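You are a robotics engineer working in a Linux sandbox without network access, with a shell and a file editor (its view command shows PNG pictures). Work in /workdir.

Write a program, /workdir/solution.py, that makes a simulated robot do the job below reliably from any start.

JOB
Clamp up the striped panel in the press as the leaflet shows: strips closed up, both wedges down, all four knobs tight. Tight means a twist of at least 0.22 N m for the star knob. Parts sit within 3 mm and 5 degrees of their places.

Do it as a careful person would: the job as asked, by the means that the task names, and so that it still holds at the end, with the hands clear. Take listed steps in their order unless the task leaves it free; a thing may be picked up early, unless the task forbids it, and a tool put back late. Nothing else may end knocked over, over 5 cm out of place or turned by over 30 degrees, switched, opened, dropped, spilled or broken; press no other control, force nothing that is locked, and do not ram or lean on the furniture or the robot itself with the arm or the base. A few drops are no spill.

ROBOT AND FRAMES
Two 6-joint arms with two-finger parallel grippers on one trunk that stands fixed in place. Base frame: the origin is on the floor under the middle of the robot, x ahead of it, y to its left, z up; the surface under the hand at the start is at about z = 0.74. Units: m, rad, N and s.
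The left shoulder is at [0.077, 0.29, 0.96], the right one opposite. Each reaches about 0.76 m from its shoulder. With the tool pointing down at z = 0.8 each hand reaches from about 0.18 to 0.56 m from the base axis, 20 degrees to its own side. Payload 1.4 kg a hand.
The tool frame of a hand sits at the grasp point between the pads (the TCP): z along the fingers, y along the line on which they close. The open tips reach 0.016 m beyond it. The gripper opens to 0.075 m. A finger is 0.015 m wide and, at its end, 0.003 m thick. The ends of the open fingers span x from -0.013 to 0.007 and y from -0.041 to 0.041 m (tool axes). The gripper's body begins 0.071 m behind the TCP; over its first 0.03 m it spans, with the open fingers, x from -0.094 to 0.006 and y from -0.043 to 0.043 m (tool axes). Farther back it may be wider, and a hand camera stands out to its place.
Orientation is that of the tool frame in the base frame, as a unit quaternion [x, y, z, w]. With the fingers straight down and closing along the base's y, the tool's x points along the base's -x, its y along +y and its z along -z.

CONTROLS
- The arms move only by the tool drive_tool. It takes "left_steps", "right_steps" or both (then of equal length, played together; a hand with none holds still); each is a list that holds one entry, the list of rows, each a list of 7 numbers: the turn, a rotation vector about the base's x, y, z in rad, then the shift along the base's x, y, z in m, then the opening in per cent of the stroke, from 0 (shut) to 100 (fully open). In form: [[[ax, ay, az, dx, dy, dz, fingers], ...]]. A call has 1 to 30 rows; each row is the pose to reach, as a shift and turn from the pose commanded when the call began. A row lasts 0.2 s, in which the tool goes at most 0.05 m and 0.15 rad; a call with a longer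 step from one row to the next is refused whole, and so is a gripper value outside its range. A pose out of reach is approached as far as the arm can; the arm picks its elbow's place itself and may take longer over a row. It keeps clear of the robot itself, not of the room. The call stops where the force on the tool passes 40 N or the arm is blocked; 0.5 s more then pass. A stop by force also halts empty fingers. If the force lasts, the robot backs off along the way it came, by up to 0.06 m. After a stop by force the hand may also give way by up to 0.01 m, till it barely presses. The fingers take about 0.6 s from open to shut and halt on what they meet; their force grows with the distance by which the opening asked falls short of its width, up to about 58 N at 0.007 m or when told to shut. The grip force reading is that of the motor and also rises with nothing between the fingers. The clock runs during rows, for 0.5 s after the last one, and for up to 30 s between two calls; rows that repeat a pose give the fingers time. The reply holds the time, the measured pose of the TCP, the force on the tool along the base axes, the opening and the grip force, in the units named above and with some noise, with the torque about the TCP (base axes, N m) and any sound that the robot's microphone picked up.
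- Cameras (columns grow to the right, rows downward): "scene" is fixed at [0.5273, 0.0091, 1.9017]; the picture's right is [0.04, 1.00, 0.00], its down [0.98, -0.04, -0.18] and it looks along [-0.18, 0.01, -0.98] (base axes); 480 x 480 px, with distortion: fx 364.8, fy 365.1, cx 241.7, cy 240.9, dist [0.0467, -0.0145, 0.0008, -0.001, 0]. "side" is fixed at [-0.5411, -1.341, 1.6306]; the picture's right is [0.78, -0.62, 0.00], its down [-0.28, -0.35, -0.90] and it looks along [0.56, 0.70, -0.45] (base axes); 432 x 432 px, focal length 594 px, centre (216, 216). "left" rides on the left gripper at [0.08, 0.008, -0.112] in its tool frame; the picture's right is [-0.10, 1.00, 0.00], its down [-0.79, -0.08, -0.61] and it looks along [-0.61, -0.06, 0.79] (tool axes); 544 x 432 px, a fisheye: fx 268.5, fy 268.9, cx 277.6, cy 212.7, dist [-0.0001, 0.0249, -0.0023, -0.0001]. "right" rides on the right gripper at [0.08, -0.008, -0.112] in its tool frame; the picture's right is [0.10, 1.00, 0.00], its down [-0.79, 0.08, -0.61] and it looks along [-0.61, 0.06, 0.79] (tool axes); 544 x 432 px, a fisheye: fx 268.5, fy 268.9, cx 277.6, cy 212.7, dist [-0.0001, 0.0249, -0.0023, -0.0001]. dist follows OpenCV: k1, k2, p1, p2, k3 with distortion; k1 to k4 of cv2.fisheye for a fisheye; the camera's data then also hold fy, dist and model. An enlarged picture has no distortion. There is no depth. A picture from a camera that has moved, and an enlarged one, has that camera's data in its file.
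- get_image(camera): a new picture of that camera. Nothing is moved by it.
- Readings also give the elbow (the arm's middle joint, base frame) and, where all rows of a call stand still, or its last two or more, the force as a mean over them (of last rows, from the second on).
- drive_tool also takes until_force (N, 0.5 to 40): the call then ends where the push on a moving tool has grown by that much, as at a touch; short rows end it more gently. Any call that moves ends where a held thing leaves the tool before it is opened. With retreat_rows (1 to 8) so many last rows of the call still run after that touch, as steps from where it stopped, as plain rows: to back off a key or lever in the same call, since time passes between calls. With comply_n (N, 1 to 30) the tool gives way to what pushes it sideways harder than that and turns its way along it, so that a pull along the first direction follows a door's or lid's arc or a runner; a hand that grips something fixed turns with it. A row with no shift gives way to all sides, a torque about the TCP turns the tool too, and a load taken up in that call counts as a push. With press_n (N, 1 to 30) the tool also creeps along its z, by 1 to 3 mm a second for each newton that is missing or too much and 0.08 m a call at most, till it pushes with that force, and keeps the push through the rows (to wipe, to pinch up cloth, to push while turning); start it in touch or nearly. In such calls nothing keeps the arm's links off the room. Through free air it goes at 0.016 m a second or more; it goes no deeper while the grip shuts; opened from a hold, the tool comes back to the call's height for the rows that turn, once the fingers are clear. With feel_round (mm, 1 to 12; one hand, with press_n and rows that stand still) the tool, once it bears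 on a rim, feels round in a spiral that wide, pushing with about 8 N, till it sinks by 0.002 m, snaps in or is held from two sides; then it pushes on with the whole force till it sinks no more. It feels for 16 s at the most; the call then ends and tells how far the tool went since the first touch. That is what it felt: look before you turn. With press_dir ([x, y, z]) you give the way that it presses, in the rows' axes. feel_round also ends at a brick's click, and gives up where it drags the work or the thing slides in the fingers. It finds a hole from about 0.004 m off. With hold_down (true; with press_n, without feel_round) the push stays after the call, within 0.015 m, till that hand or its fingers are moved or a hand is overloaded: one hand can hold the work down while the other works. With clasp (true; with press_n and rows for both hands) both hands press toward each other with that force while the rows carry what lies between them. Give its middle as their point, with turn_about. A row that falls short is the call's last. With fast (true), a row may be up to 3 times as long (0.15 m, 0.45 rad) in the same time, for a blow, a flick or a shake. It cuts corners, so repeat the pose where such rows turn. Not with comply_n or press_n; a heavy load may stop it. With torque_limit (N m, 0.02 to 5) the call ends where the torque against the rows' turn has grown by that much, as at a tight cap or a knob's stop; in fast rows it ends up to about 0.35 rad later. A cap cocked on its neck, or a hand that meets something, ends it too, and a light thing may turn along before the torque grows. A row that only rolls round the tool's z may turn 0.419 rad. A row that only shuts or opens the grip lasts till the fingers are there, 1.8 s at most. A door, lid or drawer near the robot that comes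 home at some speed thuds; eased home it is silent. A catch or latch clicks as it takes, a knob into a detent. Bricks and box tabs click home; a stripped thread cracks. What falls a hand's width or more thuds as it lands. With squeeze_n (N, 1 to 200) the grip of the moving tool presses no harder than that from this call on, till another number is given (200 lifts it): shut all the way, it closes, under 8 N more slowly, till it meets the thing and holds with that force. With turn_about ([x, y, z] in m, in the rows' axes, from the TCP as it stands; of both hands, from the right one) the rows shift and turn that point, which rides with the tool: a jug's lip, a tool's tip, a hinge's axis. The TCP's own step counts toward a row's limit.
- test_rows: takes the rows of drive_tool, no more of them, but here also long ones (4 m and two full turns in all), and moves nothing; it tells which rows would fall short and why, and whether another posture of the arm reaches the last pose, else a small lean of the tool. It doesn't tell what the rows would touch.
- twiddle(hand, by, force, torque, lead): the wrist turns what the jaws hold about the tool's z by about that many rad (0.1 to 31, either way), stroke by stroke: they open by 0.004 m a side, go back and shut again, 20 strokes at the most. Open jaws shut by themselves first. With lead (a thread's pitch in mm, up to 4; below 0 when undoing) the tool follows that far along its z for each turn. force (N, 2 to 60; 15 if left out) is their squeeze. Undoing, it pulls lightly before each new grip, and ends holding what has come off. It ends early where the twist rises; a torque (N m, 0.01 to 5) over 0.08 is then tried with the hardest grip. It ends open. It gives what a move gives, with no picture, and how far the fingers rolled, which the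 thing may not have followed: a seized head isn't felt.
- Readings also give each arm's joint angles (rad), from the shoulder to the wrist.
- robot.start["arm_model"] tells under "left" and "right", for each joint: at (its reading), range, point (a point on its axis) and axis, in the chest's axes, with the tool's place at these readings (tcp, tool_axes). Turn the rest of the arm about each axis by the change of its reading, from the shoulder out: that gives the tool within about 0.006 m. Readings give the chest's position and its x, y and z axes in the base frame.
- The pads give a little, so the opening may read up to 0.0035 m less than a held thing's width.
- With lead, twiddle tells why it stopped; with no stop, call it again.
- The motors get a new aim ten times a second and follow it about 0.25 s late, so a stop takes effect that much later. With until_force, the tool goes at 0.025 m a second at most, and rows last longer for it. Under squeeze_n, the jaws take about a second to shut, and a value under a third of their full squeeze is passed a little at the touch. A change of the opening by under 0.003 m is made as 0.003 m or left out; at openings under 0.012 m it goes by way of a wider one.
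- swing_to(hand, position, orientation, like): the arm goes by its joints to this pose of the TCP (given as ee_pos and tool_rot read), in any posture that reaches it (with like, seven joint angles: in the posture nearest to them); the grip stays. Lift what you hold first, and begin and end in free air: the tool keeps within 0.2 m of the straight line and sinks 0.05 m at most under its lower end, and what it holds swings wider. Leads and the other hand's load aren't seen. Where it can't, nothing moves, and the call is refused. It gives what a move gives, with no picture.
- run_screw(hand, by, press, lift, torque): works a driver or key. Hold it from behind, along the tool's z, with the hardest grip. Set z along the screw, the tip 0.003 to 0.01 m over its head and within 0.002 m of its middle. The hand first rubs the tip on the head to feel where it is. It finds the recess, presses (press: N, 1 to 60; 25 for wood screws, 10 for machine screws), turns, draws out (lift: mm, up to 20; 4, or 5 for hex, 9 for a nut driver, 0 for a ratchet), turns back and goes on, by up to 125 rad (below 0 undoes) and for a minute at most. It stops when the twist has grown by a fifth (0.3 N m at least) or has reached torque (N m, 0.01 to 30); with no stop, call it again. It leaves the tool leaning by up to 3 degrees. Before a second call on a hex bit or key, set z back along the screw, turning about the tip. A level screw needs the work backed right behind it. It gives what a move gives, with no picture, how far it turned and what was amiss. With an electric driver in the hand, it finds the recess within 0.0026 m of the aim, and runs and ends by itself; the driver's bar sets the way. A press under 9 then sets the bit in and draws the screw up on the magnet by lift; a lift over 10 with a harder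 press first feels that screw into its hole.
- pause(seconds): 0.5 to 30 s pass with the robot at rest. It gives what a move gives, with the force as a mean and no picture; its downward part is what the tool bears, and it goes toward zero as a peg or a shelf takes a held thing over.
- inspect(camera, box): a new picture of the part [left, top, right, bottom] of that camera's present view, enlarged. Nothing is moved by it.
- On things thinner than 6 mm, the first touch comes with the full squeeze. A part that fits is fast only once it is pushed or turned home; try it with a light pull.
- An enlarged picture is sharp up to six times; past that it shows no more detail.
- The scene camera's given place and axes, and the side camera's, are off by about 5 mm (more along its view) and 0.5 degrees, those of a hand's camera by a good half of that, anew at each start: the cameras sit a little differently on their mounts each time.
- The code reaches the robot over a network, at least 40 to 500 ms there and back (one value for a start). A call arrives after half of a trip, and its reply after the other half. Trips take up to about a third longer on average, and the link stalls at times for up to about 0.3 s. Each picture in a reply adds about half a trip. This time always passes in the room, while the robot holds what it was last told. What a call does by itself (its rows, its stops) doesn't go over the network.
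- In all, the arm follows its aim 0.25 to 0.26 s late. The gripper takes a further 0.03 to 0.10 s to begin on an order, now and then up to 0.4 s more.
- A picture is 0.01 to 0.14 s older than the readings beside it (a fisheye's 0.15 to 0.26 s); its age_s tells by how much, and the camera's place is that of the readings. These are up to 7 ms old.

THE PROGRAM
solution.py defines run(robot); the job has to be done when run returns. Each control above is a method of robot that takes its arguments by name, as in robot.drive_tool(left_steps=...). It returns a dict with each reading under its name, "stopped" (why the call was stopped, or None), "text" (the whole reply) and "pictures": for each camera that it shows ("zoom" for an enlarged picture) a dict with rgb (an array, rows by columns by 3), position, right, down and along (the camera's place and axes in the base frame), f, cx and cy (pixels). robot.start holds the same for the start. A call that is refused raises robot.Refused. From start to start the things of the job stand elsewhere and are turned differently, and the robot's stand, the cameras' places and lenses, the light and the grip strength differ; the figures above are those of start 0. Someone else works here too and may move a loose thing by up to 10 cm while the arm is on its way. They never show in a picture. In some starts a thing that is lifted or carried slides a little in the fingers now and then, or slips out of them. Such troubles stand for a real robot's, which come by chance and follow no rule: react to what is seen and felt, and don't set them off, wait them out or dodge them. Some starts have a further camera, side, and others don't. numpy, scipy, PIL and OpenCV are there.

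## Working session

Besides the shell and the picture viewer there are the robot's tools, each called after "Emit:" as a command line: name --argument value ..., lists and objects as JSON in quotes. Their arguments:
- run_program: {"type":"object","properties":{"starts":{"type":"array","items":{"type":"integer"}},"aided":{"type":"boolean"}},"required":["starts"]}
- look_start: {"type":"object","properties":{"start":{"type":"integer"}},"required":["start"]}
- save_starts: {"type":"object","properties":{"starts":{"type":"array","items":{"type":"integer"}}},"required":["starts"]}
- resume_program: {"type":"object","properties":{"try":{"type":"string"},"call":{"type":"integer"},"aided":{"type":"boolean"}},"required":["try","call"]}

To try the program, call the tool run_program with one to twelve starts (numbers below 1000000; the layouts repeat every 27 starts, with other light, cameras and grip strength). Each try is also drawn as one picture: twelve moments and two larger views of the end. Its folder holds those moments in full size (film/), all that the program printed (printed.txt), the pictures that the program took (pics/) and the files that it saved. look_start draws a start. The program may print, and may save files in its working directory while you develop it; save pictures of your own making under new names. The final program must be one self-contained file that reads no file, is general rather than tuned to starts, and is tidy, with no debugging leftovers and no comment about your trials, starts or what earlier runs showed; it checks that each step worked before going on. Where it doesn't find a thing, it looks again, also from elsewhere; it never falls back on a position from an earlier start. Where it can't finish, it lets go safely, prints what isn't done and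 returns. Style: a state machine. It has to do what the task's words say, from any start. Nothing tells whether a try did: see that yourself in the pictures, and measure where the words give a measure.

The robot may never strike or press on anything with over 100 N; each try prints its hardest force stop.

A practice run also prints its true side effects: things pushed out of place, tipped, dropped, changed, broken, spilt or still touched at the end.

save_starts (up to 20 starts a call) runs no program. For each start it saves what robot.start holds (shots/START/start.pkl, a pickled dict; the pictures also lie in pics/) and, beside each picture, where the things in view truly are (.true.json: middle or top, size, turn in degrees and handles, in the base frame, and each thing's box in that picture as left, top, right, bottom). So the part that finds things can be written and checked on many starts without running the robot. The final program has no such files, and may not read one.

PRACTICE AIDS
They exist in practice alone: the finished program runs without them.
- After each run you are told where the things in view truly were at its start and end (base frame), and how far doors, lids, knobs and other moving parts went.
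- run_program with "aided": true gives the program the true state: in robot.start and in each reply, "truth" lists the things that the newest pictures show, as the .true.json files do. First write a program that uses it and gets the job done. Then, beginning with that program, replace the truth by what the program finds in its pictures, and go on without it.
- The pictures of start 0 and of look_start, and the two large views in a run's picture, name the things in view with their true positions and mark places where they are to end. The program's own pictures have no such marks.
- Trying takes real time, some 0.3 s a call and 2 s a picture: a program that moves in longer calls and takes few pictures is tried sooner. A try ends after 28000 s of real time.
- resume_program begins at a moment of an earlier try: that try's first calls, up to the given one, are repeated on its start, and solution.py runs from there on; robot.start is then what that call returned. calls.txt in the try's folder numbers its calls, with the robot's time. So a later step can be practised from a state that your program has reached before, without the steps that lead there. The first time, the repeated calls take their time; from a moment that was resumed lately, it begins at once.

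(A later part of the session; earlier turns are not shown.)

```bash
cd /workdir; cat src/k_run.py src/d_hand.py
```

```text
# ---------------------------------------------------------------- the state machine

class State(Enum):
    SURVEY = auto()
    CALIBRATE = auto()
    SEARCH = auto()
    LAY_STRIP = auto()
    CLOSE_STRIP = auto()
    SET_WEDGE = auto()
    DRIVE_WEDGES = auto()
    SET_BAR = auto()
    START_KNOB = auto()
    RUN_DOWN = auto()
    TIGHTEN = auto()
    CHECK = auto()
    RECOVER = auto()
    GIVE_UP = auto()
    END = auto()


STUDS = [np.array([e * STUD_X, s * STUD_Y, 0]) for e in (1, -1) for s in (-1, 1)]
ORDER = [kind for kind, _, _ in PANEL] + ["wedge"] * 2 + ["bar"] * 2 + ["knob"] * 4
# After so many troubles in a row the job is given up; after so many misses a part counts as lost.
PATIENCE, LOST = 10, 2


class Job(Press):
    def __init__(self, robot):
        super().__init__(robot)
        self.uncalibrated, self.closed, self.driven, self.tight = list(self.hands), 0, False, []
        self.troubles, self.last_seen = [], {}

    def steps_left(self):
        """The states whose work is not yet done, in their order, each with what is lacking."""
        strips, knobs = len(self.in_press("ash") + self.in_press("walnut")), self.in_press("knob")
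        steps = [(self.uncalibrated, State.CALIBRATE, "finding the hands"),
                 (self.closed < strips, State.CLOSE_STRIP, "closing up the strips"),
                 (len(knobs) < 4 and not self.spare(ORDER[len(self.placed)]), State.SEARCH, "finding the next part"),
                 (strips < len(PANEL), State.LAY_STRIP, "laying the strips"),
                 (len(self.in_press("wedge")) < 2, State.SET_WEDGE, "setting the wedges"),
                 (not self.driven, State.DRIVE_WEDGES, "pushing the wedges down"),
                 (len(self.in_press("bar")) < 2, State.SET_BAR, "laying the bars"),
                 (len(knobs) < 4, State.START_KNOB, "putting on the knobs"),
                 (any(knob.turned < FREE_RUN and knob.twist < TIGHT for knob in knobs), State.RUN_DOWN, "running the knobs down"),
                 (len(self.tight) < 8, State.TIGHTEN, "tightening the knobs"),
                 (True, State.CHECK, "the last check")]
        return {state: work for due, state, work in steps if due}

    def on_survey(self):
        for hand in self.hands:
            if self.press is None:
                hand.park()
            self.retire(hand)
        if self.press is None:
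            self.press = self.survey.find_press()
        else:
            self.survey.photograph(self.press)
        loose_before = [thing for thing in self.things if thing.weight and thing not in self.placed]
        self.survey.doubted += [thing.place for thing in loose_before if thing.misses or thing.examined]
        kept = self.placed + [thing for thing in loose_before if thing.off_bench and thing.misses < LOST]
        self.things = [self.press] + kept + self.survey.find_loose(self.press, kept)
        for thing in loose_before:
            if all(other.kind != thing.kind or np.linalg.norm(other.place - thing.place) > 0.02 for other in self.things):
                self.last_seen[thing.kind] = thing.place
        note("SURVEY", [(t.kind, round(getattr(t, "quality", 0), 1)) for t in self.things if t not in kept])  #D
        note("MISSING", [kind for kind in COUNT if sum(thing.kind == kind for thing in self.things) < COUNT[kind]], "TOPPLED" * any(t.weight and t.toppled for t in self.things))  #D

    def on_search(self):
        """Look again for the part that is needed next: from above, and then through the hands."""
        kind = ORDER[len(self.placed)]
        self.on_survey()
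        if not self.spare(kind):
            self.search(kind, self.last_seen.get(kind, self.press.pose.p))

    def on_calibrate(self):
        self.calibrate(self.uncalibrated[0])
        self.uncalibrated.pop(0)

    def on_lay_strip(self):
        self.lay_strip(self.closed)

    def on_close_strip(self):
        if not self.close_strip(self.closed):
            self.placed.pop()
            raise Trouble("a strip does not close up")
        self.closed += 1

    def on_set_wedge(self):
        self.set_wedge((-1, 1)[len(self.in_press("wedge"))])

    def on_drive_wedges(self):
        for height in (0.005, 0.001):
            for wedge in self.in_press("wedge"):
                if self.wedge_height(wedge) > height:
                    self.tap_wedge(wedge, height)
        self.settle_panel()
        self.driven = True

    def on_set_bar(self):
        self.set_bar((-1, 1)[len(self.in_press("bar"))])

    def on_start_knob(self):
        self.start_knob(STUDS[len(self.in_press("knob"))])

    def on_run_down(self):
        self.screw(next(knob for knob in self.in_press("knob")[::-1] if knob.turned < FREE_RUN and knob.twist < TIGHT), FREE_RUN)

    def on_tighten(self):
        """Go round the knobs twice, since each one shifts the load on its partner."""
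        knob = self.in_press("knob")[len(self.tight) % 4]
        if not self.screw(knob):
            raise Trouble("a knob does not get tight")
        self.tight.append(knob)

    def on_check(self):
        off = self.misplaced()
        for hand in self.hands:
            self.retire(hand)
        twists = ", ".join(f"{knob.twist:.2f}" for knob in self.in_press("knob"))
        print("not done: out of place is a " + " and a ".join(off) if off else f"done: strips closed up, wedges down, knobs tight at {twists} N m")
        return State.END

    def let_go(self):
        """Put down what is still held, and free the fingers."""
        for hand in self.hands:
            if hand.held and hand.width > EMPTY:
                self.rise(hand, BENCH + 0.12 - hand.tool.p[2])
                self.put_aside(hand)
            if hand.held:
                hand.held.misses, hand.held = LOST, None
            if hand.opening < hand.width:
                hand.set_opening(hand.width + 0.012)

    def on_recover(self):
        print(f"recovering: {self.troubles[-1]}")
        self.let_go()
        return State.SURVEY

    def on_give_up(self):
        print(f"not done: {', '.join(self.steps_left().values())} ({self.troubles[-1]})")
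        self.let_go()
        for hand in self.hands:
            self.retire(hand)
        return State.END

    def run(self, state=State.SURVEY):
        while state is not State.END:
            note("STATE", state.name, getattr(self.robot, "n", 0), getattr(self.robot, "last", {}).get("clock"))  #D
            DEV.hook(self, state)  #D
            try:
                before, after = state, getattr(self, "on_" + state.name.lower())()
                state = after or next(iter(self.steps_left()))
                if before not in (State.SURVEY, State.SEARCH, State.RECOVER):
                    self.troubles = []
            except Trouble as trouble:
                note("TROUBLE", trouble)  #D
                self.troubles.append(trouble)
                if state is State.GIVE_UP:
                    return
                state = State.RECOVER if len(self.troubles) < PATIENCE else State.GIVE_UP


def run(robot):
    Job(robot).run()


# ---------------------------------------------------------------- one arm

STROKE = 0.075
MOUNT = {"left": Pose((0.08, 0.008, -0.1117), rot([-0.4961, -0.5473, 1.6017])),
         "right": Pose((0.08, -0.008, -0.1113), rot([-0.5330, -0.4837, 1.4156]))}
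PLAY = np.array([3.2, 1.0, 0.2, 0.6, 1.4, 1.0]) * 1e-3
FRICTION = np.array([4.5, 15.5, 9.0, 9.5, 9.7, 7.7]) * 1e-3
USUAL_LEAD = np.array([-FRICTION, FRICTION]) + [0, -0.0007, -0.0023, 0.0009, 0, 0]
STIFFNESS = np.array([80.0, 80.0, 80.0, 10.0, 10.0, 10.0])
STRETCHED = 0.75
FLEX = np.array([0, 0.83, 0.12, 6.9, 7.8, 0]) * 1e-3
# What the readings leave out: joint offsets, the base's and the tip's twist, a passing twist, the wrist's flex.
ERROR_MEAN = np.r_[0, 3, 3, 22, 0, 0, 6, 0, -2, 0, -15, 0, np.zeros(13)] * 1e-3
PASSING = np.r_[[0.5] * 3, [1.7] * 3] * 1e-3
ERROR_SPREAD = np.r_[np.r_[5, 7, 4, 35, 16, 30, 15, 13, 6, 7, 9, 12, 2.5, 2.5, 2.5, 6, 6, 6] * 1e-3, PASSING, 2.5e-3]

FINGER_OUTLINES = np.array([[[3.8, 0.1, 15.2], [-4.4, 0, 15.0], [-6.7, 0, 14.4], [-19.0, 0, 0.2], [-31.0, 0.7, -13.4]],
                            [[3.8, 0.1, 15.2], [6.5, 1.5, 12.4], [6.4, 2.9, 5.2], [6.7, 6.4, -15.4], [8.8, 11.2, -29.7]]]) * 1e-3
FINGER_SECTIONS = np.array([[-6, 5, 2, 16], [-13, 7, 3, 8], [-33, 7, 6.5, -15], [-80, 10, 26, -68]]) * 1e-3
TRUNK = Shape([box(-0.1, 0.165, -0.436, 0.436, 0.795, 0.857)],
              solids=[post(SHOULDER_X, s * SHOULDER_Y, 0.06, 0.857, 1.0) for s in (-1, 1)], step=0.01)
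# The room that the robot itself keeps free round a hand, whatever its opening.
BULK = Shape([box(-0.095, 0.010, -0.062, 0.062, -0.085, -0.042)], step=0.01, solids=[
    np.r_[box(-0.013, 0.007, -0.047, 0.047, 0.015, 0.016), box(-0.06, 0.01, -0.062, 0.062, -0.043, -0.042)],
    box(-0.085, -0.005, -0.045, 0.045, -0.21, -0.085), box(0.06, 0.103, -0.022, 0.022, -0.133, -0.1)])
_HANDS = {}


class Trouble(Exception):
    """A step did not go as planned."""


def hand_shape(width):
    """The gripper and its camera in the tool's frame, with the fingers' outlines as edges."""
    key = round(width, 4)
    if key not in _HANDS:
        solids = [box(-0.094, 0.010, -0.045, 0.045, -0.105, -0.066), box(-0.085, -0.005, -0.04, 0.04, -0.21, -0.105),
                  box(-0.0105, 0.0105, -0.027, 0.027, -0.023, -0.001) @ rot(0.657 * Y) + [0.08, 0, -0.1115]]
        curves = []
        for s in (-1, 1):
            sections = [[[x, s * (key / 2 + y), z] for x in (x0, x1) for y in (0, thick)] for x0, x1, thick, z in FINGER_SECTIONS]
            solids += [np.array(sections[0] + sections[1] + sections[2]), np.array(sections[2] + sections[3])]
            for outline in (FINGER_OUTLINES + [0, key / 2, 0]) * [1, s, 1]:
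                curves += [line_samples(a, b, 0.001) for a, b in zip(outline, outline[1:])]
        _HANDS[key] = shape = Shape(curves=curves, solids=solids)
        shape.skin = np.r_[shape.corners, shape.P[::5]]
    return _HANDS[key]


def gravity_torque(side, q):
    tool, points, axes = chain(side, q)
    centres = np.r_[(points[1:4] + points[2:5]) / 2, tool([[-0.044, 0, -0.09]])]
    carried = np.array([11.8, 9.8, 4.4, 9.8]) * (np.arange(6)[:, None] <= [1, 2, 3, 5])
    lever = carried @ centres - carried.sum(1)[:, None] * points
    return axes[:, 1] * lever[:, 0] - axes[:, 0] * lever[:, 1]


class Hand:
    """Moves one arm by its joints, and learns from its camera where the readings are wrong."""

    def __init__(self, robot, name):
        self.robot, self.name, self.side = robot, name, SIDE[name]
        self.mount, self.lens = MOUNT[name], View(robot.start["pictures"][name])
        self.rest = Pose((0.08, 0.47 * self.side, 1.0), tool_axes(1.45 * self.side))
        self.errors, self.cov = ERROR_MEAN.copy(), np.diag(ERROR_SPREAD ** 2)
        self.lead = USUAL_LEAD
        self.q = np.delete(robot.start[name + "_joint angles"], 2)
        self._read(robot.start)
        self.aim, self.looked_at = self.motors.copy(), self.q
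        self.opening, self.parked = STROKE, False
        self.held = self.grasp = self.slip = None

    def _read(self, reply):
        q = np.delete(reply[self.name + "_joint angles"], 2)
        told = Pose(reply[self.name + "_ee_pos"], Rotation.from_quat(reply[self.name + "_tool_rot"]).as_matrix())
        weight = np.r_[[5e3] * 3, [1e3] * 3]
        self.motors = q + np.linalg.lstsq(np.r_[jacobian(self.side, q) * weight[:, None], np.eye(6) * 2e3],
                                          np.r_[forward(self.side, q).twist_to(told) * weight, np.zeros(6)], rcond=None)[0]
        self.q = np.clip(self.q, self.motors - PLAY, self.motors + PLAY)
        self.width = reply[self.name + "_grip_width"]
        self.force, self.moment = np.array(reply[self.name + "_ft_force"]), np.array(reply[self.name + "_moment"])

    def _heed(self, reply):
        """Take the readings of a call; after a stop the robot aims at where the arm has got to."""
        self._read(reply)
        if reply["stopped"] or "is now the measured one" in reply["text"]:
            self.aim = self.motors.copy()
            raise Trouble(f"the {self.name} arm stopped: {reply['stopped']}")

    # ---- where the tool truly is

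    def _model(self, errors):
        base = Pose().nudged(errors[6:12], shoulder(self.side))
        return base, Pose.of(errors[12:18] + errors[18:24]), FLEX + np.eye(6)[3] * errors[24]

    def tool_at(self, q, errors=None):
        errors = self.errors if errors is None else errors
        base, tip, flex = self._model(errors)
        return base @ forward(self.side, q + errors[:6] + flex * gravity_torque(self.side, q)) @ tip

    @property
    def tool(self):
        return self.tool_at(self.q)

    def solve(self, pose, room=0.0):
        """The joint readings that bring the tool to this pose, or None."""
        base, tip, flex = self._model(self.errors)
        q = inverse(self.side, base.inv @ pose @ tip.inv)
        if q is not None:
            q = q - self.errors[:6]
            q = q - flex * gravity_torque(self.side, q)
        return q if joint_room(q) >= room else None

    def trunk_gap(self, q, held=None, grasp=None):
        """How near the hand, and what it holds, come to the robot's own trunk."""
        told = forward(self.side, q)
        bodies = [(BULK, told)] + ([(held.shape, told @ grasp)] if held else [])
        return min(gap_between(TRUNK, shape, pose, 0.02) for shape, pose in bodies)

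    def picture(self, zoom=None):
        if zoom is None:
            return View(self.robot.get_image(camera=self.name)["pictures"][self.name])
        return View(self.robot.inspect(camera=self.name, box=zoom)["pictures"]["zoom"])

    def box_round(self, point, size):
        """The part of the camera's view, so many pixels wide, that shows the point."""
        middle = np.clip(self.lens.pixels((self.tool @ self.mount).inv(point)), size / 2, self.lens.size - size / 2)
        return [int(a) for a in (*(middle - size / 2), *(middle + size / 2))]

    def camera_spread(self):
        """The camera's expected pose and the twists by which the errors may move it."""
        keep = np.exp(-np.linalg.norm(self.q - self.looked_at) / 0.4 - 0.1)
        fade = np.r_[np.ones(18), [keep] * 6, 1]
        self.errors, self.looked_at = self.errors * fade, self.q
        self.cov = self.cov * np.outer(fade, fade) + np.diag(np.r_[np.zeros(18), (1 - keep ** 2) * PASSING ** 2, 0])
        camera = self.tool @ self.mount
        return camera, np.array([camera.twist_to(self.tool_at(self.q, self.errors + 0.01 * e) @ self.mount) / 0.01
                                 for e in np.linalg.cholesky(self.cov).T]).T

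    def learn(self, match):
        root, own = np.linalg.cholesky(self.cov), match.own
        n = len(root)
        self.errors = self.errors + root @ match.z[own][:n]
        self.cov = root @ (match.cov[own, own][:n, :n] + 1e-4 * np.eye(n)) @ root.T

    def find_fingers(self):
        """Measure the camera's place on its mount from the fingers' outlines."""
        fingers = Item(hand_shape(self.width), Pose(), outline=True)
        match = Match([self.picture([180, 130, 376, 286])], MOUNT[self.name], loose(0.0025, 0.004), [fingers]).search(4, 2400)
        if fingers.agree > 0.6:
            self.mount = match.camera
        note("fingers", fingers.agree)  #D

    # ---- moving

    def settle(self):
        """Wait until the arm stands still."""
        for _ in range(5):
            before = forward(self.side, self.motors)
            self._heed(self.robot.pause(seconds=0.5))
            if np.linalg.norm(forward(self.side, self.motors).p - before.p) < 0.0006:
                return
            note("  still moving", (forward(self.side, self.motors).p - before.p) * 1e3, self.q[2])  #D

    def park(self):
        if not self.parked:
            self.anchor(self.rest)
            self.parked = True

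    def anchor(self, told):
        """Swing to a pose of the readings, which also makes the commanded pose known again."""
        turn, aim = Rotation.from_matrix(told.R).as_quat(), inverse(self.side, told)
        try:
            self._heed(self.robot.swing_to(hand=self.name, position=told.p.tolist(), orientation=turn.tolist(),
                                           like=np.insert(aim, 2, 0).tolist()))
        except self.robot.Refused as refusal:
            self.aim = self.motors.copy()
            raise Trouble(f"the {self.name} arm cannot swing: {refusal}")
        self.aim = aim

    def _drive(self, aims, **options):
        """Command these joint angles, one a row, with more rows wherever a step is too long."""
        poses = [forward(self.side, self.aim)]
        for a, b in zip([self.aim] + aims, aims):
            step = poses[-1].twist_to(forward(self.side, b))
            n = int(max(np.linalg.norm(step[:3]) / 0.043, np.linalg.norm(step[3:]) / 0.13)) + 1
            poses += [forward(self.side, a + (b - a) * (k + 1) / n) for k in range(n)]
        fingers = float(np.clip(100 * self.opening / STROKE, 0, 100))
        self.parked = False
        for first in range(0, len(poses) - 1, 30):
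            rows = [np.roll(poses[first].twist_to(pose), 3).tolist() + [fingers] for pose in poses[first + 1:first + 31]]
            reply = self.robot.drive_tool(**{self.name + "_steps": [rows]}, **options)
            self._heed(reply)
            if "out of reach" in reply["text"]:
                self.anchor(poses[first:first + 31][-1])
        self.aim = aims[-1]
        if self.aim[2] < STRETCHED:
            self.settle()

    def _give(self, q, force):
        """How far the joints' aims must lie ahead for the tool to exert this force and moment."""
        force = np.array(force, float)
        if self.held:
            tool, weight = forward(self.side, q), self.held.weight * Z
            force += np.r_[weight, np.cross(tool.R @ self.grasp(self.held.shape.middle), weight)]
        return jacobian(self.side, q).T @ force / STIFFNESS

    def can_push(self, pose, force):
        q = self.solve(pose)
        if q is None:
            return False
        aim = q + self._give(q, force)
        return joint_room(aim) > -0.02 and self.trunk_gap(aim) > 0.005

    def follow(self, path, force=np.zeros(6), ramp=None, learn=0.25, **options):
        """Run through joint angles, leading each joint by its play and friction, and end exerting the force."""
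        last, motors, aims = self.q, self.motors, []
        lead = np.clip(self.aim - motors - self._give(last, np.zeros(6)), *self.lead)
        for k, q in enumerate(path):
            moves = np.abs(q - last) > 4e-4
            ahead = np.where(moves, q + PLAY * np.sign(q - last), motors)
            lead = np.clip(lead + 5 * (ahead - motors), *self.lead)
            last, motors = np.where(moves, q, last), ahead
            aims.append(motors + lead + self._give(q, force * min((k + 1) / (ramp or len(path)), 1)))
        self._drive(aims, **options)
        note("move", self.name, len(path), "dq", (self.q - path[-1]) * 1e3, "dp", (self.tool.p - self.tool_at(path[-1]).p) * 1e3, "F", self.force, self.moment, "w", self.width)  #D
        change = -learn * np.clip(self.motors - motors, -0.01, 0.01) * (self.lead == lead)
        self.lead = np.clip(self.lead + change, USUAL_LEAD - 0.006, USUAL_LEAD + 0.006)

    def line(self, start, poses, step, turn=0.08):
        """Joint angles along straight lines through the poses, or None if any is out of reach."""
        path = []
        for a, b in zip([start] + list(poses), poses):
            twist = a.twist_to(b)
            n = int(max(np.linalg.norm(twist[:3]) / step, np.linalg.norm(twist[3:]) / turn)) + 1
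            path += [self.solve(a.nudged(twist * (k + 1) / n), -0.04) for k in range(n)]
        return None if any(q is None for q in path) else path

    def move(self, *poses, step=0.008, **options):
        path = self.line(self.tool, poses, step)
        if path is None:
            raise Trouble(f"the {self.name} arm cannot reach")
        self.follow(path, **options)

    def arrive(self, pose, last):
        """Go on to the pose, allowing for the miss at the last one; near full stretch the arm follows loosely."""
        for _ in range(2):
            miss = self.tool.p - last.p
            last = pose.shifted(-miss * np.clip(np.linalg.norm(miss) / 0.002 - 0.6, 0, 0.8))
            self.move(last if self.solve(last, -0.04) is not None else pose, step=0.004)
            if np.linalg.norm(self.tool.p - pose.p) < 0.0025:
                return

    def set_opening(self, width):
        self.opening = min(width, STROKE)
        self._drive([self.aim])
```

```bash
cd /workdir; cat src/e_survey.py; cat tmp/main_dev.py
```

```text
# ---------------------------------------------------------------- surveying the bench

WEIGHT = {"wide ash": 1.0, "narrow ash": 0.65, "wide walnut": 0.8, "narrow walnut": 0.6, "bar": 1.0, "wedge": 0.2, "knob": 0.2}
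COUNT = {"wide ash": 2, "narrow ash": 2, "wide walnut": 1, "narrow walnut": 2, "bar": 2, "wedge": 2, "knob": 4}
CELL = 0.002
# Each wood against the mat, in logarithms: its brightness, its red over green and its green over blue.
WOODS = {"ash": (0.84, 0.22, 0.06), "walnut": (0.03, 0.40, 0.04), "bar": (0.53, 0.36, 0.25)}


# The tilts toward +x, each after a spin, at which a small part comes to rest when it topples.
TOPPLED = {"wedge": [(np.pi / 2, 0), (1.416, np.pi), (np.pi / 2, np.pi / 2), (np.pi / 2, -np.pi / 2), (np.pi, 0)],
           "knob": [(np.pi / 4, np.pi / 6), (np.pi / 2, np.pi / 6), (np.pi, np.pi / 6)]}


def grounded(shape, R):
    """The pose with that turn in which the shape lies on z = 0, centred over the origin."""
    return Pose(-(R @ shape.middle) * [1, 1, 0] - (shape.skin @ R[2]).min() * Z, R)


def rests(kind):
    """The ways in which a part can lie: as it should, and then toppled or, if it is long, on its edge."""
    turns = [rot(tilt * Y) @ rot(spin * Z) for tilt, spin in TOPPLED[kind]] if kind in TOPPLED else [rot(np.pi / 2 * X)]
    return [Pose()] + [grounded(SHAPES[kind], R) for R in turns]


RESTS = {kind: rests(kind) for kind in WEIGHT}


def all_round(place, rests, turns=8):
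    """Poses on the level place for each of the rests, turned every way."""
    return [Pose.flat(*place, 2 * np.pi * k / turns) @ rest for rest in rests for k in range(turns)]


class Thing:
    def __init__(self, kind, pose, shape=None):
        self.kind, self.pose, self.shape, self.weight = kind, pose, shape or SHAPES[kind], WEIGHT.get(kind, 0)
        self.sighted = self.examined = self.settled = False
        self.turn_known, self.misses, self.taken_from = kind not in ("wide ash", "wedge"), 0, None
        self.stud, self.turned, self.twist, self.drag = None, 0.0, 0.0, []

    @property
    def doubt(self):
        """How far off its pose may be; less once a hand's camera has sighted it."""
        return lying(0.001, 0.0003 / self.shape.radius + 0.003) * (1 if self.sighted else 2.5) if self.weight else FIXED

    @property
    def middle(self):
        return self.pose(self.shape.middle)

    @property
    def rest(self):
        """How the thing lies: its pose in a level frame under it."""
        return min(RESTS[self.kind], key=lambda rest: (self.pose @ rest.inv).tilt)

    @property
    def toppled(self):
        return self.rest.tilt > 0

    @property
    def place(self):
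        return (self.pose @ self.rest.inv).p

    @property
    def off_bench(self):
        return self.place[2] > BENCH + 0.006

    def holds(self, points):
        return np.any([depth_in(self.pose.inv(points), solid) > 0 for solid in self.shape.solids], 0)

    def gap(self, shape, pose, beyond):
        """How near another shape at that pose comes to this thing."""
        return gap_between(self.shape, shape, self.pose.inv @ pose, beyond)


def grid(reach_x, reach_y, step):
    return np.array([[x, y, 0] for x in np.arange(-reach_x, reach_x, step) for y in np.arange(-reach_y, reach_y, step)])


def sweep(view, camera, shape, poses, shifts):
    """The one of the poses, with the one of the shifts, at which the shape's edges best meet those in the picture."""
    best = (-1, None)
    for pose in poses:
        eye = pose.inv(camera.p)
        P, T = shape.edges(eye)
        keep = np.flatnonzero(~shape.hides(P, eye))
        keep = keep[::len(keep) // 150 + 1]
        C = camera.inv(pose(P[keep]))
        tangent = np.einsum("nij,nj->ni", view.gradient(C), T[keep] @ pose.R.T @ camera.R)
        facing = np.round(np.arctan2(tangent[:, 0], -tangent[:, 1]) * 8 / np.pi).astype(int) % 8
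        uv = np.round(view.pixels(C + (shifts @ camera.R)[:, None])).astype(int).clip(0, view.size - 1)
        score = np.exp(-view.edge_maps[facing, uv[..., 1], uv[..., 0]] ** 2 / 3).mean(1)
        best = max(best, (score.max(), pose.shifted(shifts[score.argmax()])), key=lambda e: e[0])
    return best[1]


def prism(outline, height):
    """An upright solid on the bench over the outline."""
    foot = outline * [1, 1, 0] + BENCH * Z
    return Shape(curves=[line_samples(a + height * Z, b + height * Z, 0.01) for a, b in zip(foot, np.roll(foot, 1, 0))],
                 solids=[np.r_[foot, foot + height * Z]])


def blur(image, sigma):
    return cv2.GaussianBlur(np.float32(image), (0, 0), sigma)


class Plan:
    """The scene camera's pictures, redrawn from straight above at one height and sorted by colour against the mat."""

    def __init__(self, views, camera, corner, height):
        self.camera, self.corner, self.level = camera, corner, BENCH + height
        rows, columns = np.mgrid[:750, :1220]
        C = camera.inv(self.place(rows / 2 - 0.25, columns / 2 - 0.25))
        image = np.zeros(C.shape, np.float32)
        for view in views:
            uv, shown = np.float32(view.pixels(C)), view.shows(C, 1)
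            image[shown] = cv2.remap(view.rgb, uv[..., 0], uv[..., 1], cv2.INTER_LINEAR)[shown]
        self.fine = np.log(image[..., :2].mean(-1) + 20)
        image = np.log(cv2.resize(image, None, fx=0.5, fy=0.5, interpolation=cv2.INTER_AREA) + 6)
        red = image[..., 0] - image[..., 1]
        mat = np.abs(red - np.percentile(red, 25)) < 0.12
        for _ in range(2):
            usual = blur(image * mat[..., None], 20) / (blur(mat, 20)[..., None] + 1e-9)
            self.colour = np.where(blur(mat, 20)[..., None] > 1e-4, image - usual, 1)
            red = self.colour[..., 0] - self.colour[..., 1]
            mat &= (np.abs(red) < 0.1) & (np.abs(self.colour[..., 1]) < 0.35)
        bright = self.colour[..., 1]
        foreign = np.maximum(np.clip((red - 0.09) / 0.12, 0, 1), np.clip((bright - 0.35) / 0.15, 0, 1))
        traits = np.stack([bright, red, self.colour[..., 1] - self.colour[..., 2]], -1)
        likeness = np.array([1 / (1 + (((traits - wood) / [0.15, 0.1, 0.06]) ** 2).sum(-1)) ** 3 for wood in WOODS.values()])
        self.tones = dict(zip(WOODS, foreign * likeness / likeness.sum(0)), any=foreign)
        self.tones["wedge"] = foreign - self.tones["walnut"]
        self.tones["knob"] = np.maximum(foreign, np.clip(-bright / 0.3, 0, 1))
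        _, labels, stats, _ = cv2.connectedComponentsWithStats(cv2.erode(np.uint8(mat), np.ones((3, 3))))
        large = np.flatnonzero(stats[1:, cv2.CC_STAT_AREA] > 3000) + 1
        outline = cv2.boxPoints(cv2.minAreaRect(np.argwhere(np.isin(labels, large))[:, ::-1].astype(np.int32)))
        self.outline = self.place(*outline.T[::-1])
        self.mat = cv2.fillConvexPoly(np.zeros(mat.shape, np.uint8), np.int32(np.round(outline)), 1) > 0
        self.known = np.zeros(mat.shape, bool)

    def place(self, row, column):
        return np.stack(np.broadcast_arrays(self.corner[0] + row * CELL, self.corner[1] + column * CELL, self.level), -1)

    def shadow(self, shape, pose, grow=0):
        """The cells that a shape covers, as the camera sees it."""
        mask = np.zeros(self.mat.shape, np.uint8)
        for piece in shape.pieces:
            ray = pose(piece) - self.camera.p
            cells = ((self.camera.p + ray * (self.level - self.camera.p[2]) / ray[:, 2:])[:, :2] - self.corner) / CELL
            cv2.fillConvexPoly(mask, cv2.convexHull(np.int32(np.round(cells[:, ::-1] * 16))), 1, shift=4)
        return cv2.dilate(mask, cv2.getStructuringElement(cv2.MORPH_ELLIPSE, (2 * grow + 1,) * 2)) > 0

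    def contrast(self, tone):
        """Positive on that tone, negative off it, and zero off the mat or under what is already known."""
        area = 0.4 * self.mat + 0.6 * cv2.dilate(np.uint8(self.mat), np.ones((19, 19)))
        return np.float32((2 * self.tones[tone] - 1) * area * ~self.known)

    def fills(self, thing):
        """How well the thing's shadow stands out from the mat, with bare mat all round."""
        inner, outer = (self.shadow(thing.shape, thing.pose, grow) for grow in (0, 3))
        own, foreign = self.contrast(thing.kind.split()[-1]), self.contrast("any")
        filled, around = np.maximum(own, foreign)[inner], (foreign if thing.kind == "wedge" else np.minimum(own, foreign))[outer & ~inner]
        return (filled.sum() / (len(filled) + 1) - around.sum() / (len(around) + 1)) / 2

    def rods(self, tone, length):
        """Poses at which a rod of that length and tone seems to lie."""
        contrast, n = self.contrast(tone), int(length / CELL) - 2 | 1
        best, yaws = np.full(contrast.shape, -1, np.float32), np.zeros(contrast.shape)
        for yaw in np.arange(0, 180, 2):
            turn = cv2.getRotationMatrix2D((305, 187), -float(yaw), 1) + [[0, 0, 55], [0, 0, 173]]
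            turned = cv2.warpAffine(contrast, turn, (720, 720))
            body, ends = cv2.blur(turned, (11, n)), cv2.blur(turned, (9, 5))
            sides = cv2.blur(turned, (3, n))
            score = (body - 0.15 * (np.roll(ends, n // 2 + 8, 0) + np.roll(ends, -n // 2 - 7, 0))
                     - 0.1 * (np.roll(sides, 13, 1) + np.roll(sides, -13, 1)))
            score = cv2.warpAffine(cv2.blur(score, (5, 5)), turn, contrast.shape[::-1], flags=cv2.WARP_INVERSE_MAP | cv2.INTER_LINEAR)
            yaws[score > best] = np.radians(yaw)
            best = np.maximum(best, score)
        return [Pose.flat(*self.place(*at)[:2], BENCH, yaws[at]) for at in self.peaks(best, 0.4, 10)]

    def lumps(self, tone, radius):
        """Places at which a round lump of that size and tone seems to lie."""
        r = np.hypot(*np.mgrid[-20:21, -20:21]) * CELL
        inside, around = r < radius, (r > radius + 0.011) & (r < radius + 0.02)
        score = cv2.filter2D(self.contrast(tone), -1, inside / inside.sum() - 0.7 * around / around.sum())
        return [np.r_[self.place(*at)[:2], BENCH] for at in self.peaks(score, 0.6, 5)]

    def rings(self):
        """Places of a bright ring with a dark eye, as on a knob."""
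        r = np.hypot(*np.mgrid[-13:14, -13:14])
        eye, bright, dark = (cv2.filter2D(self.fine, -1, zone / zone.sum()) for zone in (r < 3.3, (r > 4.4) & (r < 6), (r > 8) & (r < 13)))
        score = np.minimum(bright - eye, bright - dark) * np.kron(self.contrast("any") != 0, np.ones((2, 2)))
        places = [self.place(row / 2 - 0.25, column / 2 - 0.25) for row, column in self.peaks(score, 0.2, 8)]
        return [Pose.flat(*(place + 0.0035 * (self.camera.p - place))[:2], BENCH) for place in places]

    def strangers(self):
        """The outlines of whatever lies on the mat and is not yet known."""
        free = cv2.erode(np.uint8(self.mat & ~self.known), np.ones((7, 7)), borderValue=1)
        blobs = cv2.morphologyEx(np.uint8(self.tones["any"] > 0.5) * free, cv2.MORPH_OPEN, np.ones((5, 5)))
        return [self.place(*cv2.convexHull(contour)[:, 0].T[::-1])
                for contour in cv2.findContours(blobs, cv2.RETR_EXTERNAL, cv2.CHAIN_APPROX_SIMPLE)[0] if cv2.contourArea(contour) > 40]

    @staticmethod
    def peaks(score, least, most):
        cells = np.argwhere((score > least) & (score >= cv2.dilate(score, np.ones((11, 11)))))
        return sorted(map(tuple, cells), key=lambda at: -score[at])[:most]


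class Survey:
    """Finds the things on the bench with the scene camera."""

    def __init__(self, robot):
        self.robot, self.camera, self.views, self.mat, self.doubted = robot, None, [], None, []

    def photograph(self, press=None):
        """Take the whole picture and enlargements of the bench round the press, which is found first if need be."""
        whole = View(self.robot.get_image(camera="scene")["pictures"]["scene"])
        self.views, camera = [whole], self.camera or whole.given
        guesses = [Pose.flat(0.5, 0, BENCH, yaw) for yaw in np.radians(np.arange(-15, 16, 3))]
        pose = press.pose if press else sweep(whole, camera, SHAPES["press"], guesses, grid(0.2, 0.25, 0.005))
        for x in (-0.26, 0.05):
            for y in (-0.64, -0.345, -0.05, 0.245):
                uv = whole.pixels(camera.inv(box(x, x + 0.31, y, y + 0.295, 0, 0.02) + pose.p))
                low, high = np.clip(uv.min(0) - 2, 0, whole.size), np.clip(uv.max(0) + 2, 0, whole.size)
                if (high - low).min() > 20:
                    self.views.append(View(self.robot.inspect(camera="scene", box=[int(a) for a in (*low, *high)])["pictures"]["zoom"]))
        return pose

    def find_press(self):
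        press = Item(SHAPES["press"], self.photograph(), lying(0.004, 0.02))
        match = Match(self.views, self.views[0].given, 0.012 * np.eye(6)[:, 2:3], [press]).search()
        if press.agree < 0.6:
            raise Trouble("the press is not in view")
        self.camera = match.camera
        return Thing("press", press.pose)

    def fit(self, kind, pose, spread, others):
        """The thing of that kind that fits best near the pose, and the share of its edges that is seen there."""
        item = Item(SHAPES[kind], pose, spread)
        near = [Item(other.shape, other.pose, measured=False) for other in others if other.gap(item.shape, pose, 0.1) < 0.1]
        Match(self.views, self.camera, FIXED, [item] + near).search(2, 240)
        return Thing(kind, item.pose), item.quality * min(item.seen / 30, 1)

    def find_leaflet(self, press):
        guesses = [Pose.flat(*press.pose((0.24, 0, 0)), yaw) for yaw in np.radians(np.arange(-30, 31, 2))]
        pose = sweep(self.views[0], self.camera, SHAPES["leaflet"], guesses, grid(0.12, 0.28, 0.005))
        item = Item(SHAPES["leaflet"], pose, lying(0.004, 0.02))
        Match(self.views[:1], self.camera, FIXED, [item]).search()
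        return [Thing("leaflet", item.pose)] if item.agree > 0.5 else []

    def find_loose(self, press, placed):
        """The leaflet, the parts not yet in the press, and whatever else is on the mat; places that gave trouble count for less."""
        found = self.find_leaflet(press)
        plan = Plan(self.views, self.camera, press.pose.p[:2] - [0.27, 0.66], 0.018)
        for thing in [press] + placed + found:
            plan.known |= plan.shadow(thing.shape, thing.pose, 2)
        taken = np.zeros(plan.known.shape, bool)

        def wanted(kind):
            return sum(other.kind == kind for other in found + placed) < COUNT[kind]

        def long(shifts, turns):
            woods = {kind.split()[-1] for kind in COUNT if kind not in TOPPLED and wanted(kind)}
            rods = [(wood, pose) for wood in sorted(woods) for pose in plan.rods(wood, 0.272 if wood == "bar" else 0.24)]
            return [(kind, pose @ Pose.flat(shift, 0, 0, turn) @ rest, lying(0.004, 0.015)) for wood, pose in rods
                    for kind in COUNT if kind.endswith(wood) and wanted(kind) for shift, turn, rest in product(shifts, turns, RESTS[kind])]

        def standing(kind):
            if kind == "knob":
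                return [(kind, pose, lying(0.0015, 0.3)) for pose in plan.rings()]
            return [(kind, pose, lying(0.003, 0.2)) for place in plan.lumps(kind, 0.014)
                    for pose in all_round(place + 0.015 * (self.camera.p - place) * [1, 1, 0], [Pose()])]

        def toppled(kind):
            places = plan.lumps(kind, 0.014) + [pose.p for pose in plan.rings() if kind == "knob"]
            return [(kind, pose, lying(0.004, 0.2)) for place in places for pose in all_round(place, RESTS[kind][1:])]

        def choose(guesses, least):
            rated = []
            for kind, pose, spread in guesses:
                thing, agree = self.fit(kind, pose, spread, [press] + found)
                doubts = sum(np.linalg.norm(place - thing.place) < 0.05 for place in self.doubted)
                rated.append((agree + plan.fills(thing) - 0.1 * thing.toppled - 0.15 * doubts, thing))
                note("  guess", kind, thing.pose.p[:2] * 1e3, round(np.degrees(thing.pose.yaw)), round(agree, 2), round(plan.fills(thing), 2))  #D
            for quality, thing in sorted(rated, key=lambda e: -e[0]):
                if quality > least and wanted(thing.kind) and taken[plan.shadow(thing.shape, thing.pose)].mean() < 0.4:
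                    found.append(thing)
                    thing.quality = quality  #D
                    taken[plan.shadow(thing.shape, thing.pose)] = True
                    plan.known |= plan.shadow(thing.shape, thing.pose, 1)

        choose(long([0], [0]), 1.5)
        choose(long([-0.012, 0, 0.012], [-0.07, -0.035, 0, 0.035, 0.07]), 1.0)
        for kind in ("knob", "wedge"):
            choose(standing(kind), 1.5)
        choose([guess for kind in TOPPLED if wanted(kind) for guess in standing(kind) + toppled(kind)], 1.0)
        self.plan = plan  #D
        self.mat = faces(np.r_[plan.outline - Z, plan.outline + Z])
        return found + [Thing("stranger", Pose(), prism(outline, 0.12)) for outline in plan.strangers()]
import sys; sys.path.insert(0,'/workdir/frozen'); import core; sys.path.insert(0,'/workdir')
from dev import *
def run(robot):
    f='/workdir/tmp/resume.txt'; DEV.halt=open('/workdir/tmp/halt.txt').read().split(); DEV.report=['DRIVE_WEDGES','SET_BAR','CHECK']
    with suppress(Halt):
        if os.path.exists(f):
            path,*state=open(f).read().split(); os.remove(f); job=restore(robot,path); job.troubles=[]
            job.run(State[state[0]] if state else next(iter(job.steps_left())))
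        else: Job(Counted(robot)).run()
```

```bash
cd /workdir; cat src/c_fit.py; cat dev.py; cat src/e_dev.py
```

```text
# ---------------------------------------------------------------- matching shapes to pictures

FIXED = np.zeros((6, 0))
RANDOM = np.random.default_rng(1)


def lying(shift, turn):
    """The spread of a thing that may slide and turn on a level surface."""
    return np.diag([shift, shift, 0, 0, 0, turn])[:, [0, 1, 5]]


def loose(shift, turn):
    return np.diag(np.r_[np.broadcast_to(shift, 3), np.broadcast_to(turn, 3)])


class Item:
    """A shape in a match. The spread's columns are its one-sigma twists; a rider moves with the camera.

    A match tells how much of its edges is in view (seen), which share of that meets an edge in the
    picture (agree), that share for the edges that fix its least certain motion (firm), and whether
    any edge that runs across its length is met (pinned).
    """

    def __init__(self, shape, pose, spread=FIXED, rides=False, measured=True, outline=False):
        self.shape, self.start, self.pose, self.spread = shape, pose, pose, spread
        self.rides, self.measured, self.outline = rides, measured, outline
        self.seen, self.agree, self.firm, self.pinned, self.found = 0, 0.0, 0.0, False, False

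    @property
    def quality(self):
        return (self.agree + self.firm) / 2 if self.spread.size else self.agree


class Match:
    """Finds the camera's and the items' poses at which the items' edges meet those in the pictures."""

    def __init__(self, views, camera, spread, items):
        self.views, self.start, self.camera, self.spread, self.items = views, camera, camera, spread, items
        ends = np.cumsum([spread.shape[1]] + [item.spread.shape[1] for item in items])
        self.own = slice(0, ends[0])
        for item, a, b in zip(items, ends, ends[1:]):
            item.own = slice(a, b)
        self.z = np.zeros(ends[-1])
        self.cov = np.eye(ends[-1])
        self.score = self.agree = 0.0
        self._place(self.z)
        self._sample()

    def _place(self, z):
        self.z = z
        self.camera = self.start.nudged(self.spread @ z[self.own])
        for item in self.items:
            item.pose = item.start.nudged(item.spread @ z[item.own])
            item.frame = self.start if item.rides else self.camera
            item.local = item.frame.inv @ item.pose

    def _sample(self):
        """Choose the edge points that are in view, each in the sharpest picture that shows it."""
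        self.groups = []
        eyes = [item.local.inv for item in self.items]
        for item, eye in zip(self.items, eyes):
            if not item.measured:
                continue
            P, T = item.shape.edges(eye.p)
            C = item.local(P)
            which = np.full(len(P), -1)
            for k, view in sorted(enumerate(self.views), key=lambda e: e[1].focal[0]):
                which[view.shows(C)] = k
            keep = np.flatnonzero(which >= 0)
            for other, inward in zip(self.items, eyes):
                if len(keep) and not item.outline:
                    keep = keep[~other.shape.hides(inward(C[keep]), inward.p)]
            for k, view in enumerate(self.views):
                mine = keep[which[keep] == k]
                if len(mine):
                    length = np.linalg.norm(view.pixels(item.local(P[mine] + 1e-3 * T[mine])) - view.pixels(C[mine]), axis=1)
                    self.groups.append((item, view, P[mine], T[mine], np.clip(length * 1.5, 0, 1)))

    def _project(self):
        """For each picture: the points' pixels, normals, weights, items, whether their edge runs crosswise, and their motion per variable."""
        out = {}
        for item, view, P, T, weight in self.groups:
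            C = item.local(P)
            uv, G = view.pixels(C), view.gradient(C)
            tangent = unit(np.einsum("nij,nj->ni", G, T @ item.local.R.T) + 1e-9)
            G = G @ item.frame.R.T
            J = np.zeros((len(P), 2, len(self.z)))
            lever = P @ item.pose.R.T
            J[..., item.own] = np.concatenate([G, np.cross(lever[:, None], G)], 2) @ item.spread
            if not item.rides:
                lever = lever + item.pose.p - self.camera.p
                J[..., self.own] = -np.concatenate([G, np.cross(lever[:, None], G)], 2) @ self.spread
            owner = np.full(len(P), self.items.index(item))
            out.setdefault(view, []).append((uv, np.c_[-tangent[:, 1], tangent[:, 0]], weight, owner, np.abs(T[:, 0]) < 0.5, J))
        return [(view, *(np.concatenate(x) for x in zip(*parts))) for view, parts in out.items()]

    def search(self, tries=3, crowd=1200):
        """Anneal a crowd of guesses on the edge maps, then refine the best distinct ones."""
        total = sum(len(group[2]) for group in self.groups)
        if total < 12:
            return self.refine()
        parts = []
        for view, uv, normal, weight, *_, J in self._project():
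            pick = RANDOM.random(len(uv)) < weight * 350 / total
            facing = np.round(np.arctan2(normal[pick, 1], normal[pick, 0]) * 8 / np.pi).astype(int) % 8
            parts.append((view, np.float32(uv[pick]), facing, np.float32(J[pick])))
        motion = np.concatenate([J.reshape(-1, len(self.z)) for *_, J in parts])
        _, size, axes = np.linalg.svd(motion / np.sqrt(max(len(motion), 1) / 2), full_matrices=False)
        axes, size = axes[size > 1.0], size[size > 1.0]
        if not len(size):
            return self.refine()
        parts = [(view, uv, facing, J @ np.float32(axes.T)) for view, uv, facing, J in parts]

        def cost(guesses, blur):
            misses = []
            for view, uv, facing, J in parts:
                at = (uv[..., None] + J @ np.float32(guesses.T) + 0.5).astype(np.int32)
                x, y = np.clip(at[:, 0], 0, view.size[0] - 1), np.clip(at[:, 1], 0, view.size[1] - 1)
                misses.append(np.minimum(view.edge_maps[facing[:, None], y, x] / blur, 1))
            return np.concatenate(misses).mean(0) + 0.004 * (guesses ** 2).sum(1)

        guesses = RANDOM.normal(size=(2 * crowd, len(size))) * 1.2
        guesses[0] = 0
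        for blur in np.geomspace(np.clip(size[0] * 0.6, 3, 14), 2.5, 6):
            best = guesses[np.argsort(cost(guesses, blur))[:crowd // 12]]
            step = np.minimum(blur * 0.45 / size, 0.6)
            guesses = np.r_[best, np.repeat(best, 11, 0) + RANDOM.normal(size=(11 * len(best), len(size))) * step]
        guesses = guesses[np.argsort(cost(guesses, 2.5))]
        results = []
        for _ in range(tries):
            if len(guesses):
                self._place(guesses[0] @ axes)
                self.refine((5, 3, 2))
                results.append((self.score, self.z))
                guesses = guesses[np.linalg.norm((guesses - guesses[0]) * size, axis=1) > 4]
        self._place(max(results, key=lambda r: r[0])[1])
        return self.refine((3, 2, 2))

    def brightness(self, C):
        """The pictures' brightness at points in the camera's frame, or NaN where they are hidden."""
        points, shade = C.reshape(-1, 3), np.full(C.shape[:-1], np.nan).ravel()
        hidden = np.any([item.shape.hides(item.local.inv(points), item.local.inv.p) for item in self.items], 0)
        for view in self.views:
            uv, shown = np.float32(view.pixels(points)), view.shows(points) & ~hidden
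            shade[shown] = cv2.remap(np.float32(view.rgb).mean(2), uv[:, :1], uv[:, 1:], cv2.INTER_LINEAR)[shown, 0]
        return shade.reshape(C.shape[:-1])

    def rivals(self, item, starts, spread):
        """Search for one item alone, from each of the starts."""
        others = [Item(other.shape, item.frame @ other.local, measured=False) for other in self.items if other is not item]
        return [Match(self.views, item.frame, FIXED, [Item(item.shape, start, spread)] + others).search(3, 720).items[0] for start in starts]

    def retry(self, item, starts, spread, margin=0.03):
        """Keep the rival of the item that fits better than it by the margin."""
        best = max(self.rivals(item, starts, spread), key=lambda rival: rival.quality * min(2 * rival.seen / item.seen, 1))
        if best.quality > item.quality + margin and best.agree > item.agree + margin and 2 * best.seen > item.seen:
            self._adopt(item, best)

    def slide(self, item, spread):
        """Shift a long item along itself to where an end of it is clearly seen."""
        rivals = self.rivals(item, [item.pose @ Pose(k * 0.006 * X) for k in range(-7, 8)], spread)
        best = max(rivals, key=lambda rival: rival.quality * rival.pinned)
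        note("  slide", (item.pose.inv @ best.pose).p * 1e3, best.pinned, best.agree, best.firm, "was", item.agree, item.firm)  #D
        if best.pinned and best.firm > 0.5 and best.agree > max(item.agree, 0.7):
            self._adopt(item, best)

    def _adopt(self, item, rival):
        item.start, self.z[item.own] = rival.pose, 0
        self._place(self.z)
        self.refine()

    def refine(self, reaches=(5, 3, 2, 2)):
        """Robust least squares on the colour steps found across the edges."""
        self._sample()
        for item in self.items:
            item.seen, item.agree, item.firm = 0, 0.0, 0.0
        if not self.groups:
            return self
        for reach in reaches:
            rows = [(np.einsum("ni,nik->nk", normal, J), weight, owner, crosswise, *view.edge_peaks(uv, normal, reach))
                    for view, uv, normal, weight, owner, crosswise, J in self._project()]
            A, weight, owner, crosswise, offset, strength = (np.concatenate(x) for x in zip(*rows))
            trust = np.minimum(strength / 10, 1) * (strength / np.maximum(strength[:, :1], 1e-6)) ** 0.5
            step = np.zeros(len(self.z))
            for width in np.geomspace(reach / 2, max(reach / 5, 0.5), 4):
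                miss = offset - (A @ step)[:, None]
                pull = trust / (1 + (miss / width) ** 2) ** 2
                nearest = pull.argmax(1)[:, None]
                w = np.take_along_axis(pull, nearest, 1)[:, 0] * weight / max(width, 1.2) ** 2
                information = (A.T * w) @ A + np.eye(len(step))
                step = np.linalg.solve(information, A.T @ (w * np.take_along_axis(offset, nearest, 1)[:, 0]) - self.z)
            self._place(self.z + step)
        hit = ((np.abs(offset - (A @ step)[:, None]) < 1.0) & (strength > 3)).any(1) * weight
        for k, item in enumerate(self.items):
            item.seen, item.pinned = weight[owner == k].sum(), hit[(owner == k) & crosswise].sum() > 4
            item.agree = hit[owner == k].sum() / max(item.seen, 1)
            mine = A[owner == k, item.own]
            if mine.size:
                whole, met = ((mine.T * w[owner == k]) @ mine + np.eye(mine.shape[1]) for w in (weight, hit))
                item.firm = np.linalg.eigvals(np.linalg.solve(whole, met)).real.min()
        self.cov = np.linalg.inv(information)
        self.agree = hit.sum() / max(weight.sum(), 1)
        self.score = self.agree - 0.002 * self.z @ self.z
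        return self
import sys,pickle,time,json; sys.path.insert(0,'/workdir')
from core import *
from tools_m import *
np.set_printoptions(precision=2,suppress=True,linewidth=190,legacy="1.25")
KIND={'wide ash strip':'wide ash','narrow ash strip':'narrow ash','wide walnut strip':'wide walnut','narrow walnut strip':'narrow walnut','oak clamping bar':'bar','press wedge':'wedge','star knob':'knob'}
def true_things(T):
    out=[]
    for t in T:
        k=KIND.get(t['name'])
        if k: out.append((k,Pose.flat(t['centre'][0],t['centre'][1],t['foot_top_z'][0],np.radians(t['yaw'])+(np.pi/2 if k=='bar' else np.pi/6 if k=='knob' else 0))))
    return out
def draw(m,k=0,scale=2,crop=None):
    v=m.views[k]; im=cv2.resize(v.rgb,None,fx=scale,fy=scale,interpolation=cv2.INTER_CUBIC)
    for item,view,P,T,w in m.groups:
        if view is v:
            for u,w_ in (v.pixels(item.local(P))+.5)*scale-.5:
                if 1<=u<im.shape[1]-1 and 0<=w_<im.shape[0]-1: im[max(int(w_+.5)-1,0):int(w_+.5)+1,int(u+.5)-1:int(u+.5)+1]=(0,255,255) if not item.rides else (255,0,255)
    return im
import os,traceback
class Counted:
    def __init__(s,robot,n=0): s._r,s.n,s.start,s.Refused=robot,n,robot.start,robot.Refused; s.last=robot.start
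    def __getattr__(s,k):
        f=getattr(s._r,k)
        def g(**kw):
            s.n+=1; r=f(**kw)
            if 'clock' in r: s.last=r
            extra=[l for l in r['text'].split('\n') if any(w in l.lower() for w in ('sound','click','thud','crack','heard','stopp','short'))]
            if extra or k in('twiddle',): note('CALL',s.n,k,extra if k!='twiddle' else r['text'][:300])
            return r
        return g
def checkpoint(job,name):
    r=job.robot; job.robot=None
    for h in job.hands: h.robot=None
    pickle.dump((job,r.n,DEV.n),open(f'ck_{name}.pkl','wb')); attach(job,r); note('CHECKPOINT',name,'call',r.n,'clock',r.last.get('clock'))
def attach(job,r):
    job.robot=r
    for h in job.hands: h.robot=r
def restore(robot,path):
    job,n,DEV.n=pickle.load(open('/workdir/runs/'+path,'rb')); attach(job,Counted(robot,n))
    for t in job.things: t.shape=SHAPES[t.kind]
    return job
def start_no(): return int(os.getcwd().split('start')[-1].split('_')[0])
def true_world(job):
    for h in job.hands: h.park()
    T=job.robot.get_image(camera='scene')['truth']; s=start_no()%27; pp=pickle.load(open('/workdir/tmp/presspos.pkl','rb'))[s]
    job.press=Thing('press',Pose.flat(.415+.05*round((pp[0]-.415)/.05),-.07+.05*round((pp[1]+.07)/.05),BENCH))
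    job.things=[job.press]+[Thing(k,p@Pose.flat(0,0,0,np.pi/2) if k=='wedge' else p) for k,p in true_things(T)]
def tell(job,h,kind='star knob',near=None):
    T=job.robot.get_image(camera=h.name)['truth']; near=h.tool.p if near is None else near
    t=min([t for t in T if t['name']==kind],key=lambda t:np.linalg.norm(np.subtract(t['centre'],near)),default=None)
    note('   TRUTH',t and {k:v for k,v in t.items() if k not in('name','size','box')})
def attach(job,r):
    job.robot=job.survey.robot=r
    for h in job.hands: h.robot=r
def checkpoint(job,name):
    r=job.robot; attach(job,None); v,job.survey.views=job.survey.views,[]; p,job.survey.plan=getattr(job.survey,'plan',None),None
    pickle.dump((job,r.n,DEV.n),open(f'ck_{name}.pkl','wb')); attach(job,r); job.survey.views,job.survey.plan=v,p
def restore(robot,path):
    job,n,DEV.n=pickle.load(open(glob.glob('/workdir/runs/'+path)[0],'rb')); attach(job,Counted(robot,n))
    for t in job.things: t.shape=SHAPES.get(t.kind,t.shape)
    return job
import glob
def hook(job,state):
    checkpoint(job,job.robot.n)
    if state is State.RECOVER:
        for h in job.hands:
            if not h.parked: job.robot.get_image(camera=h.name)
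        job.robot.get_image(camera='scene')
DEV.hook=staticmethod(hook)
def rep(job,tag=''):
    T=job.robot.get_image(camera='scene').get('truth',[]); o=job.press.pose.p; o=np.array([.415+.05*round((o[0]-.415)/.05),-.07+.05*round((o[1]+.07)/.05),.74])
    note('TRUTH',tag,' '.join('%s%s'%(t['name'].split()[-1][:2],np.round((t['centre']-o)*1e3).astype(int).tolist()) for t in sorted(T,key=lambda t:(t['name'].split()[-1],-t['centre'][0])) if t['centre'][2]>.77 and abs(t['centre']-o)[:2].max()<.15).replace(', ',','))
class Halt(Exception): pass
def hook(job,state):
    checkpoint(job,job.robot.n)
    if state is State.RECOVER:
        for h in job.hands:
            if not h.parked: job.robot.get_image(camera=h.name)
        job.robot.get_image(camera='scene')
    if state.name in getattr(DEV,'report',()): rep(job)
    if state.name in getattr(DEV,'halt',()):
        for h in job.hands: job.retire(h)
        rep(job); raise Halt
DEV.hook=staticmethod(hook)
Thing.settled=False
class DEV:  #D
    n = 0  #D
    hook = staticmethod(lambda job, state: None)  #D
    @staticmethod  #D
    def show(m):  #D
        import dev  #D
        DEV.n += 1; note("  pic", DEV.n)  #D
        cv2.imwrite(f"m{DEV.n:03d}.jpg", dev.grid([dev.draw(m, k, 1.5) for k in range(len(m.views))], len(m.views))[..., ::-1], [1, 85])  #D
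```

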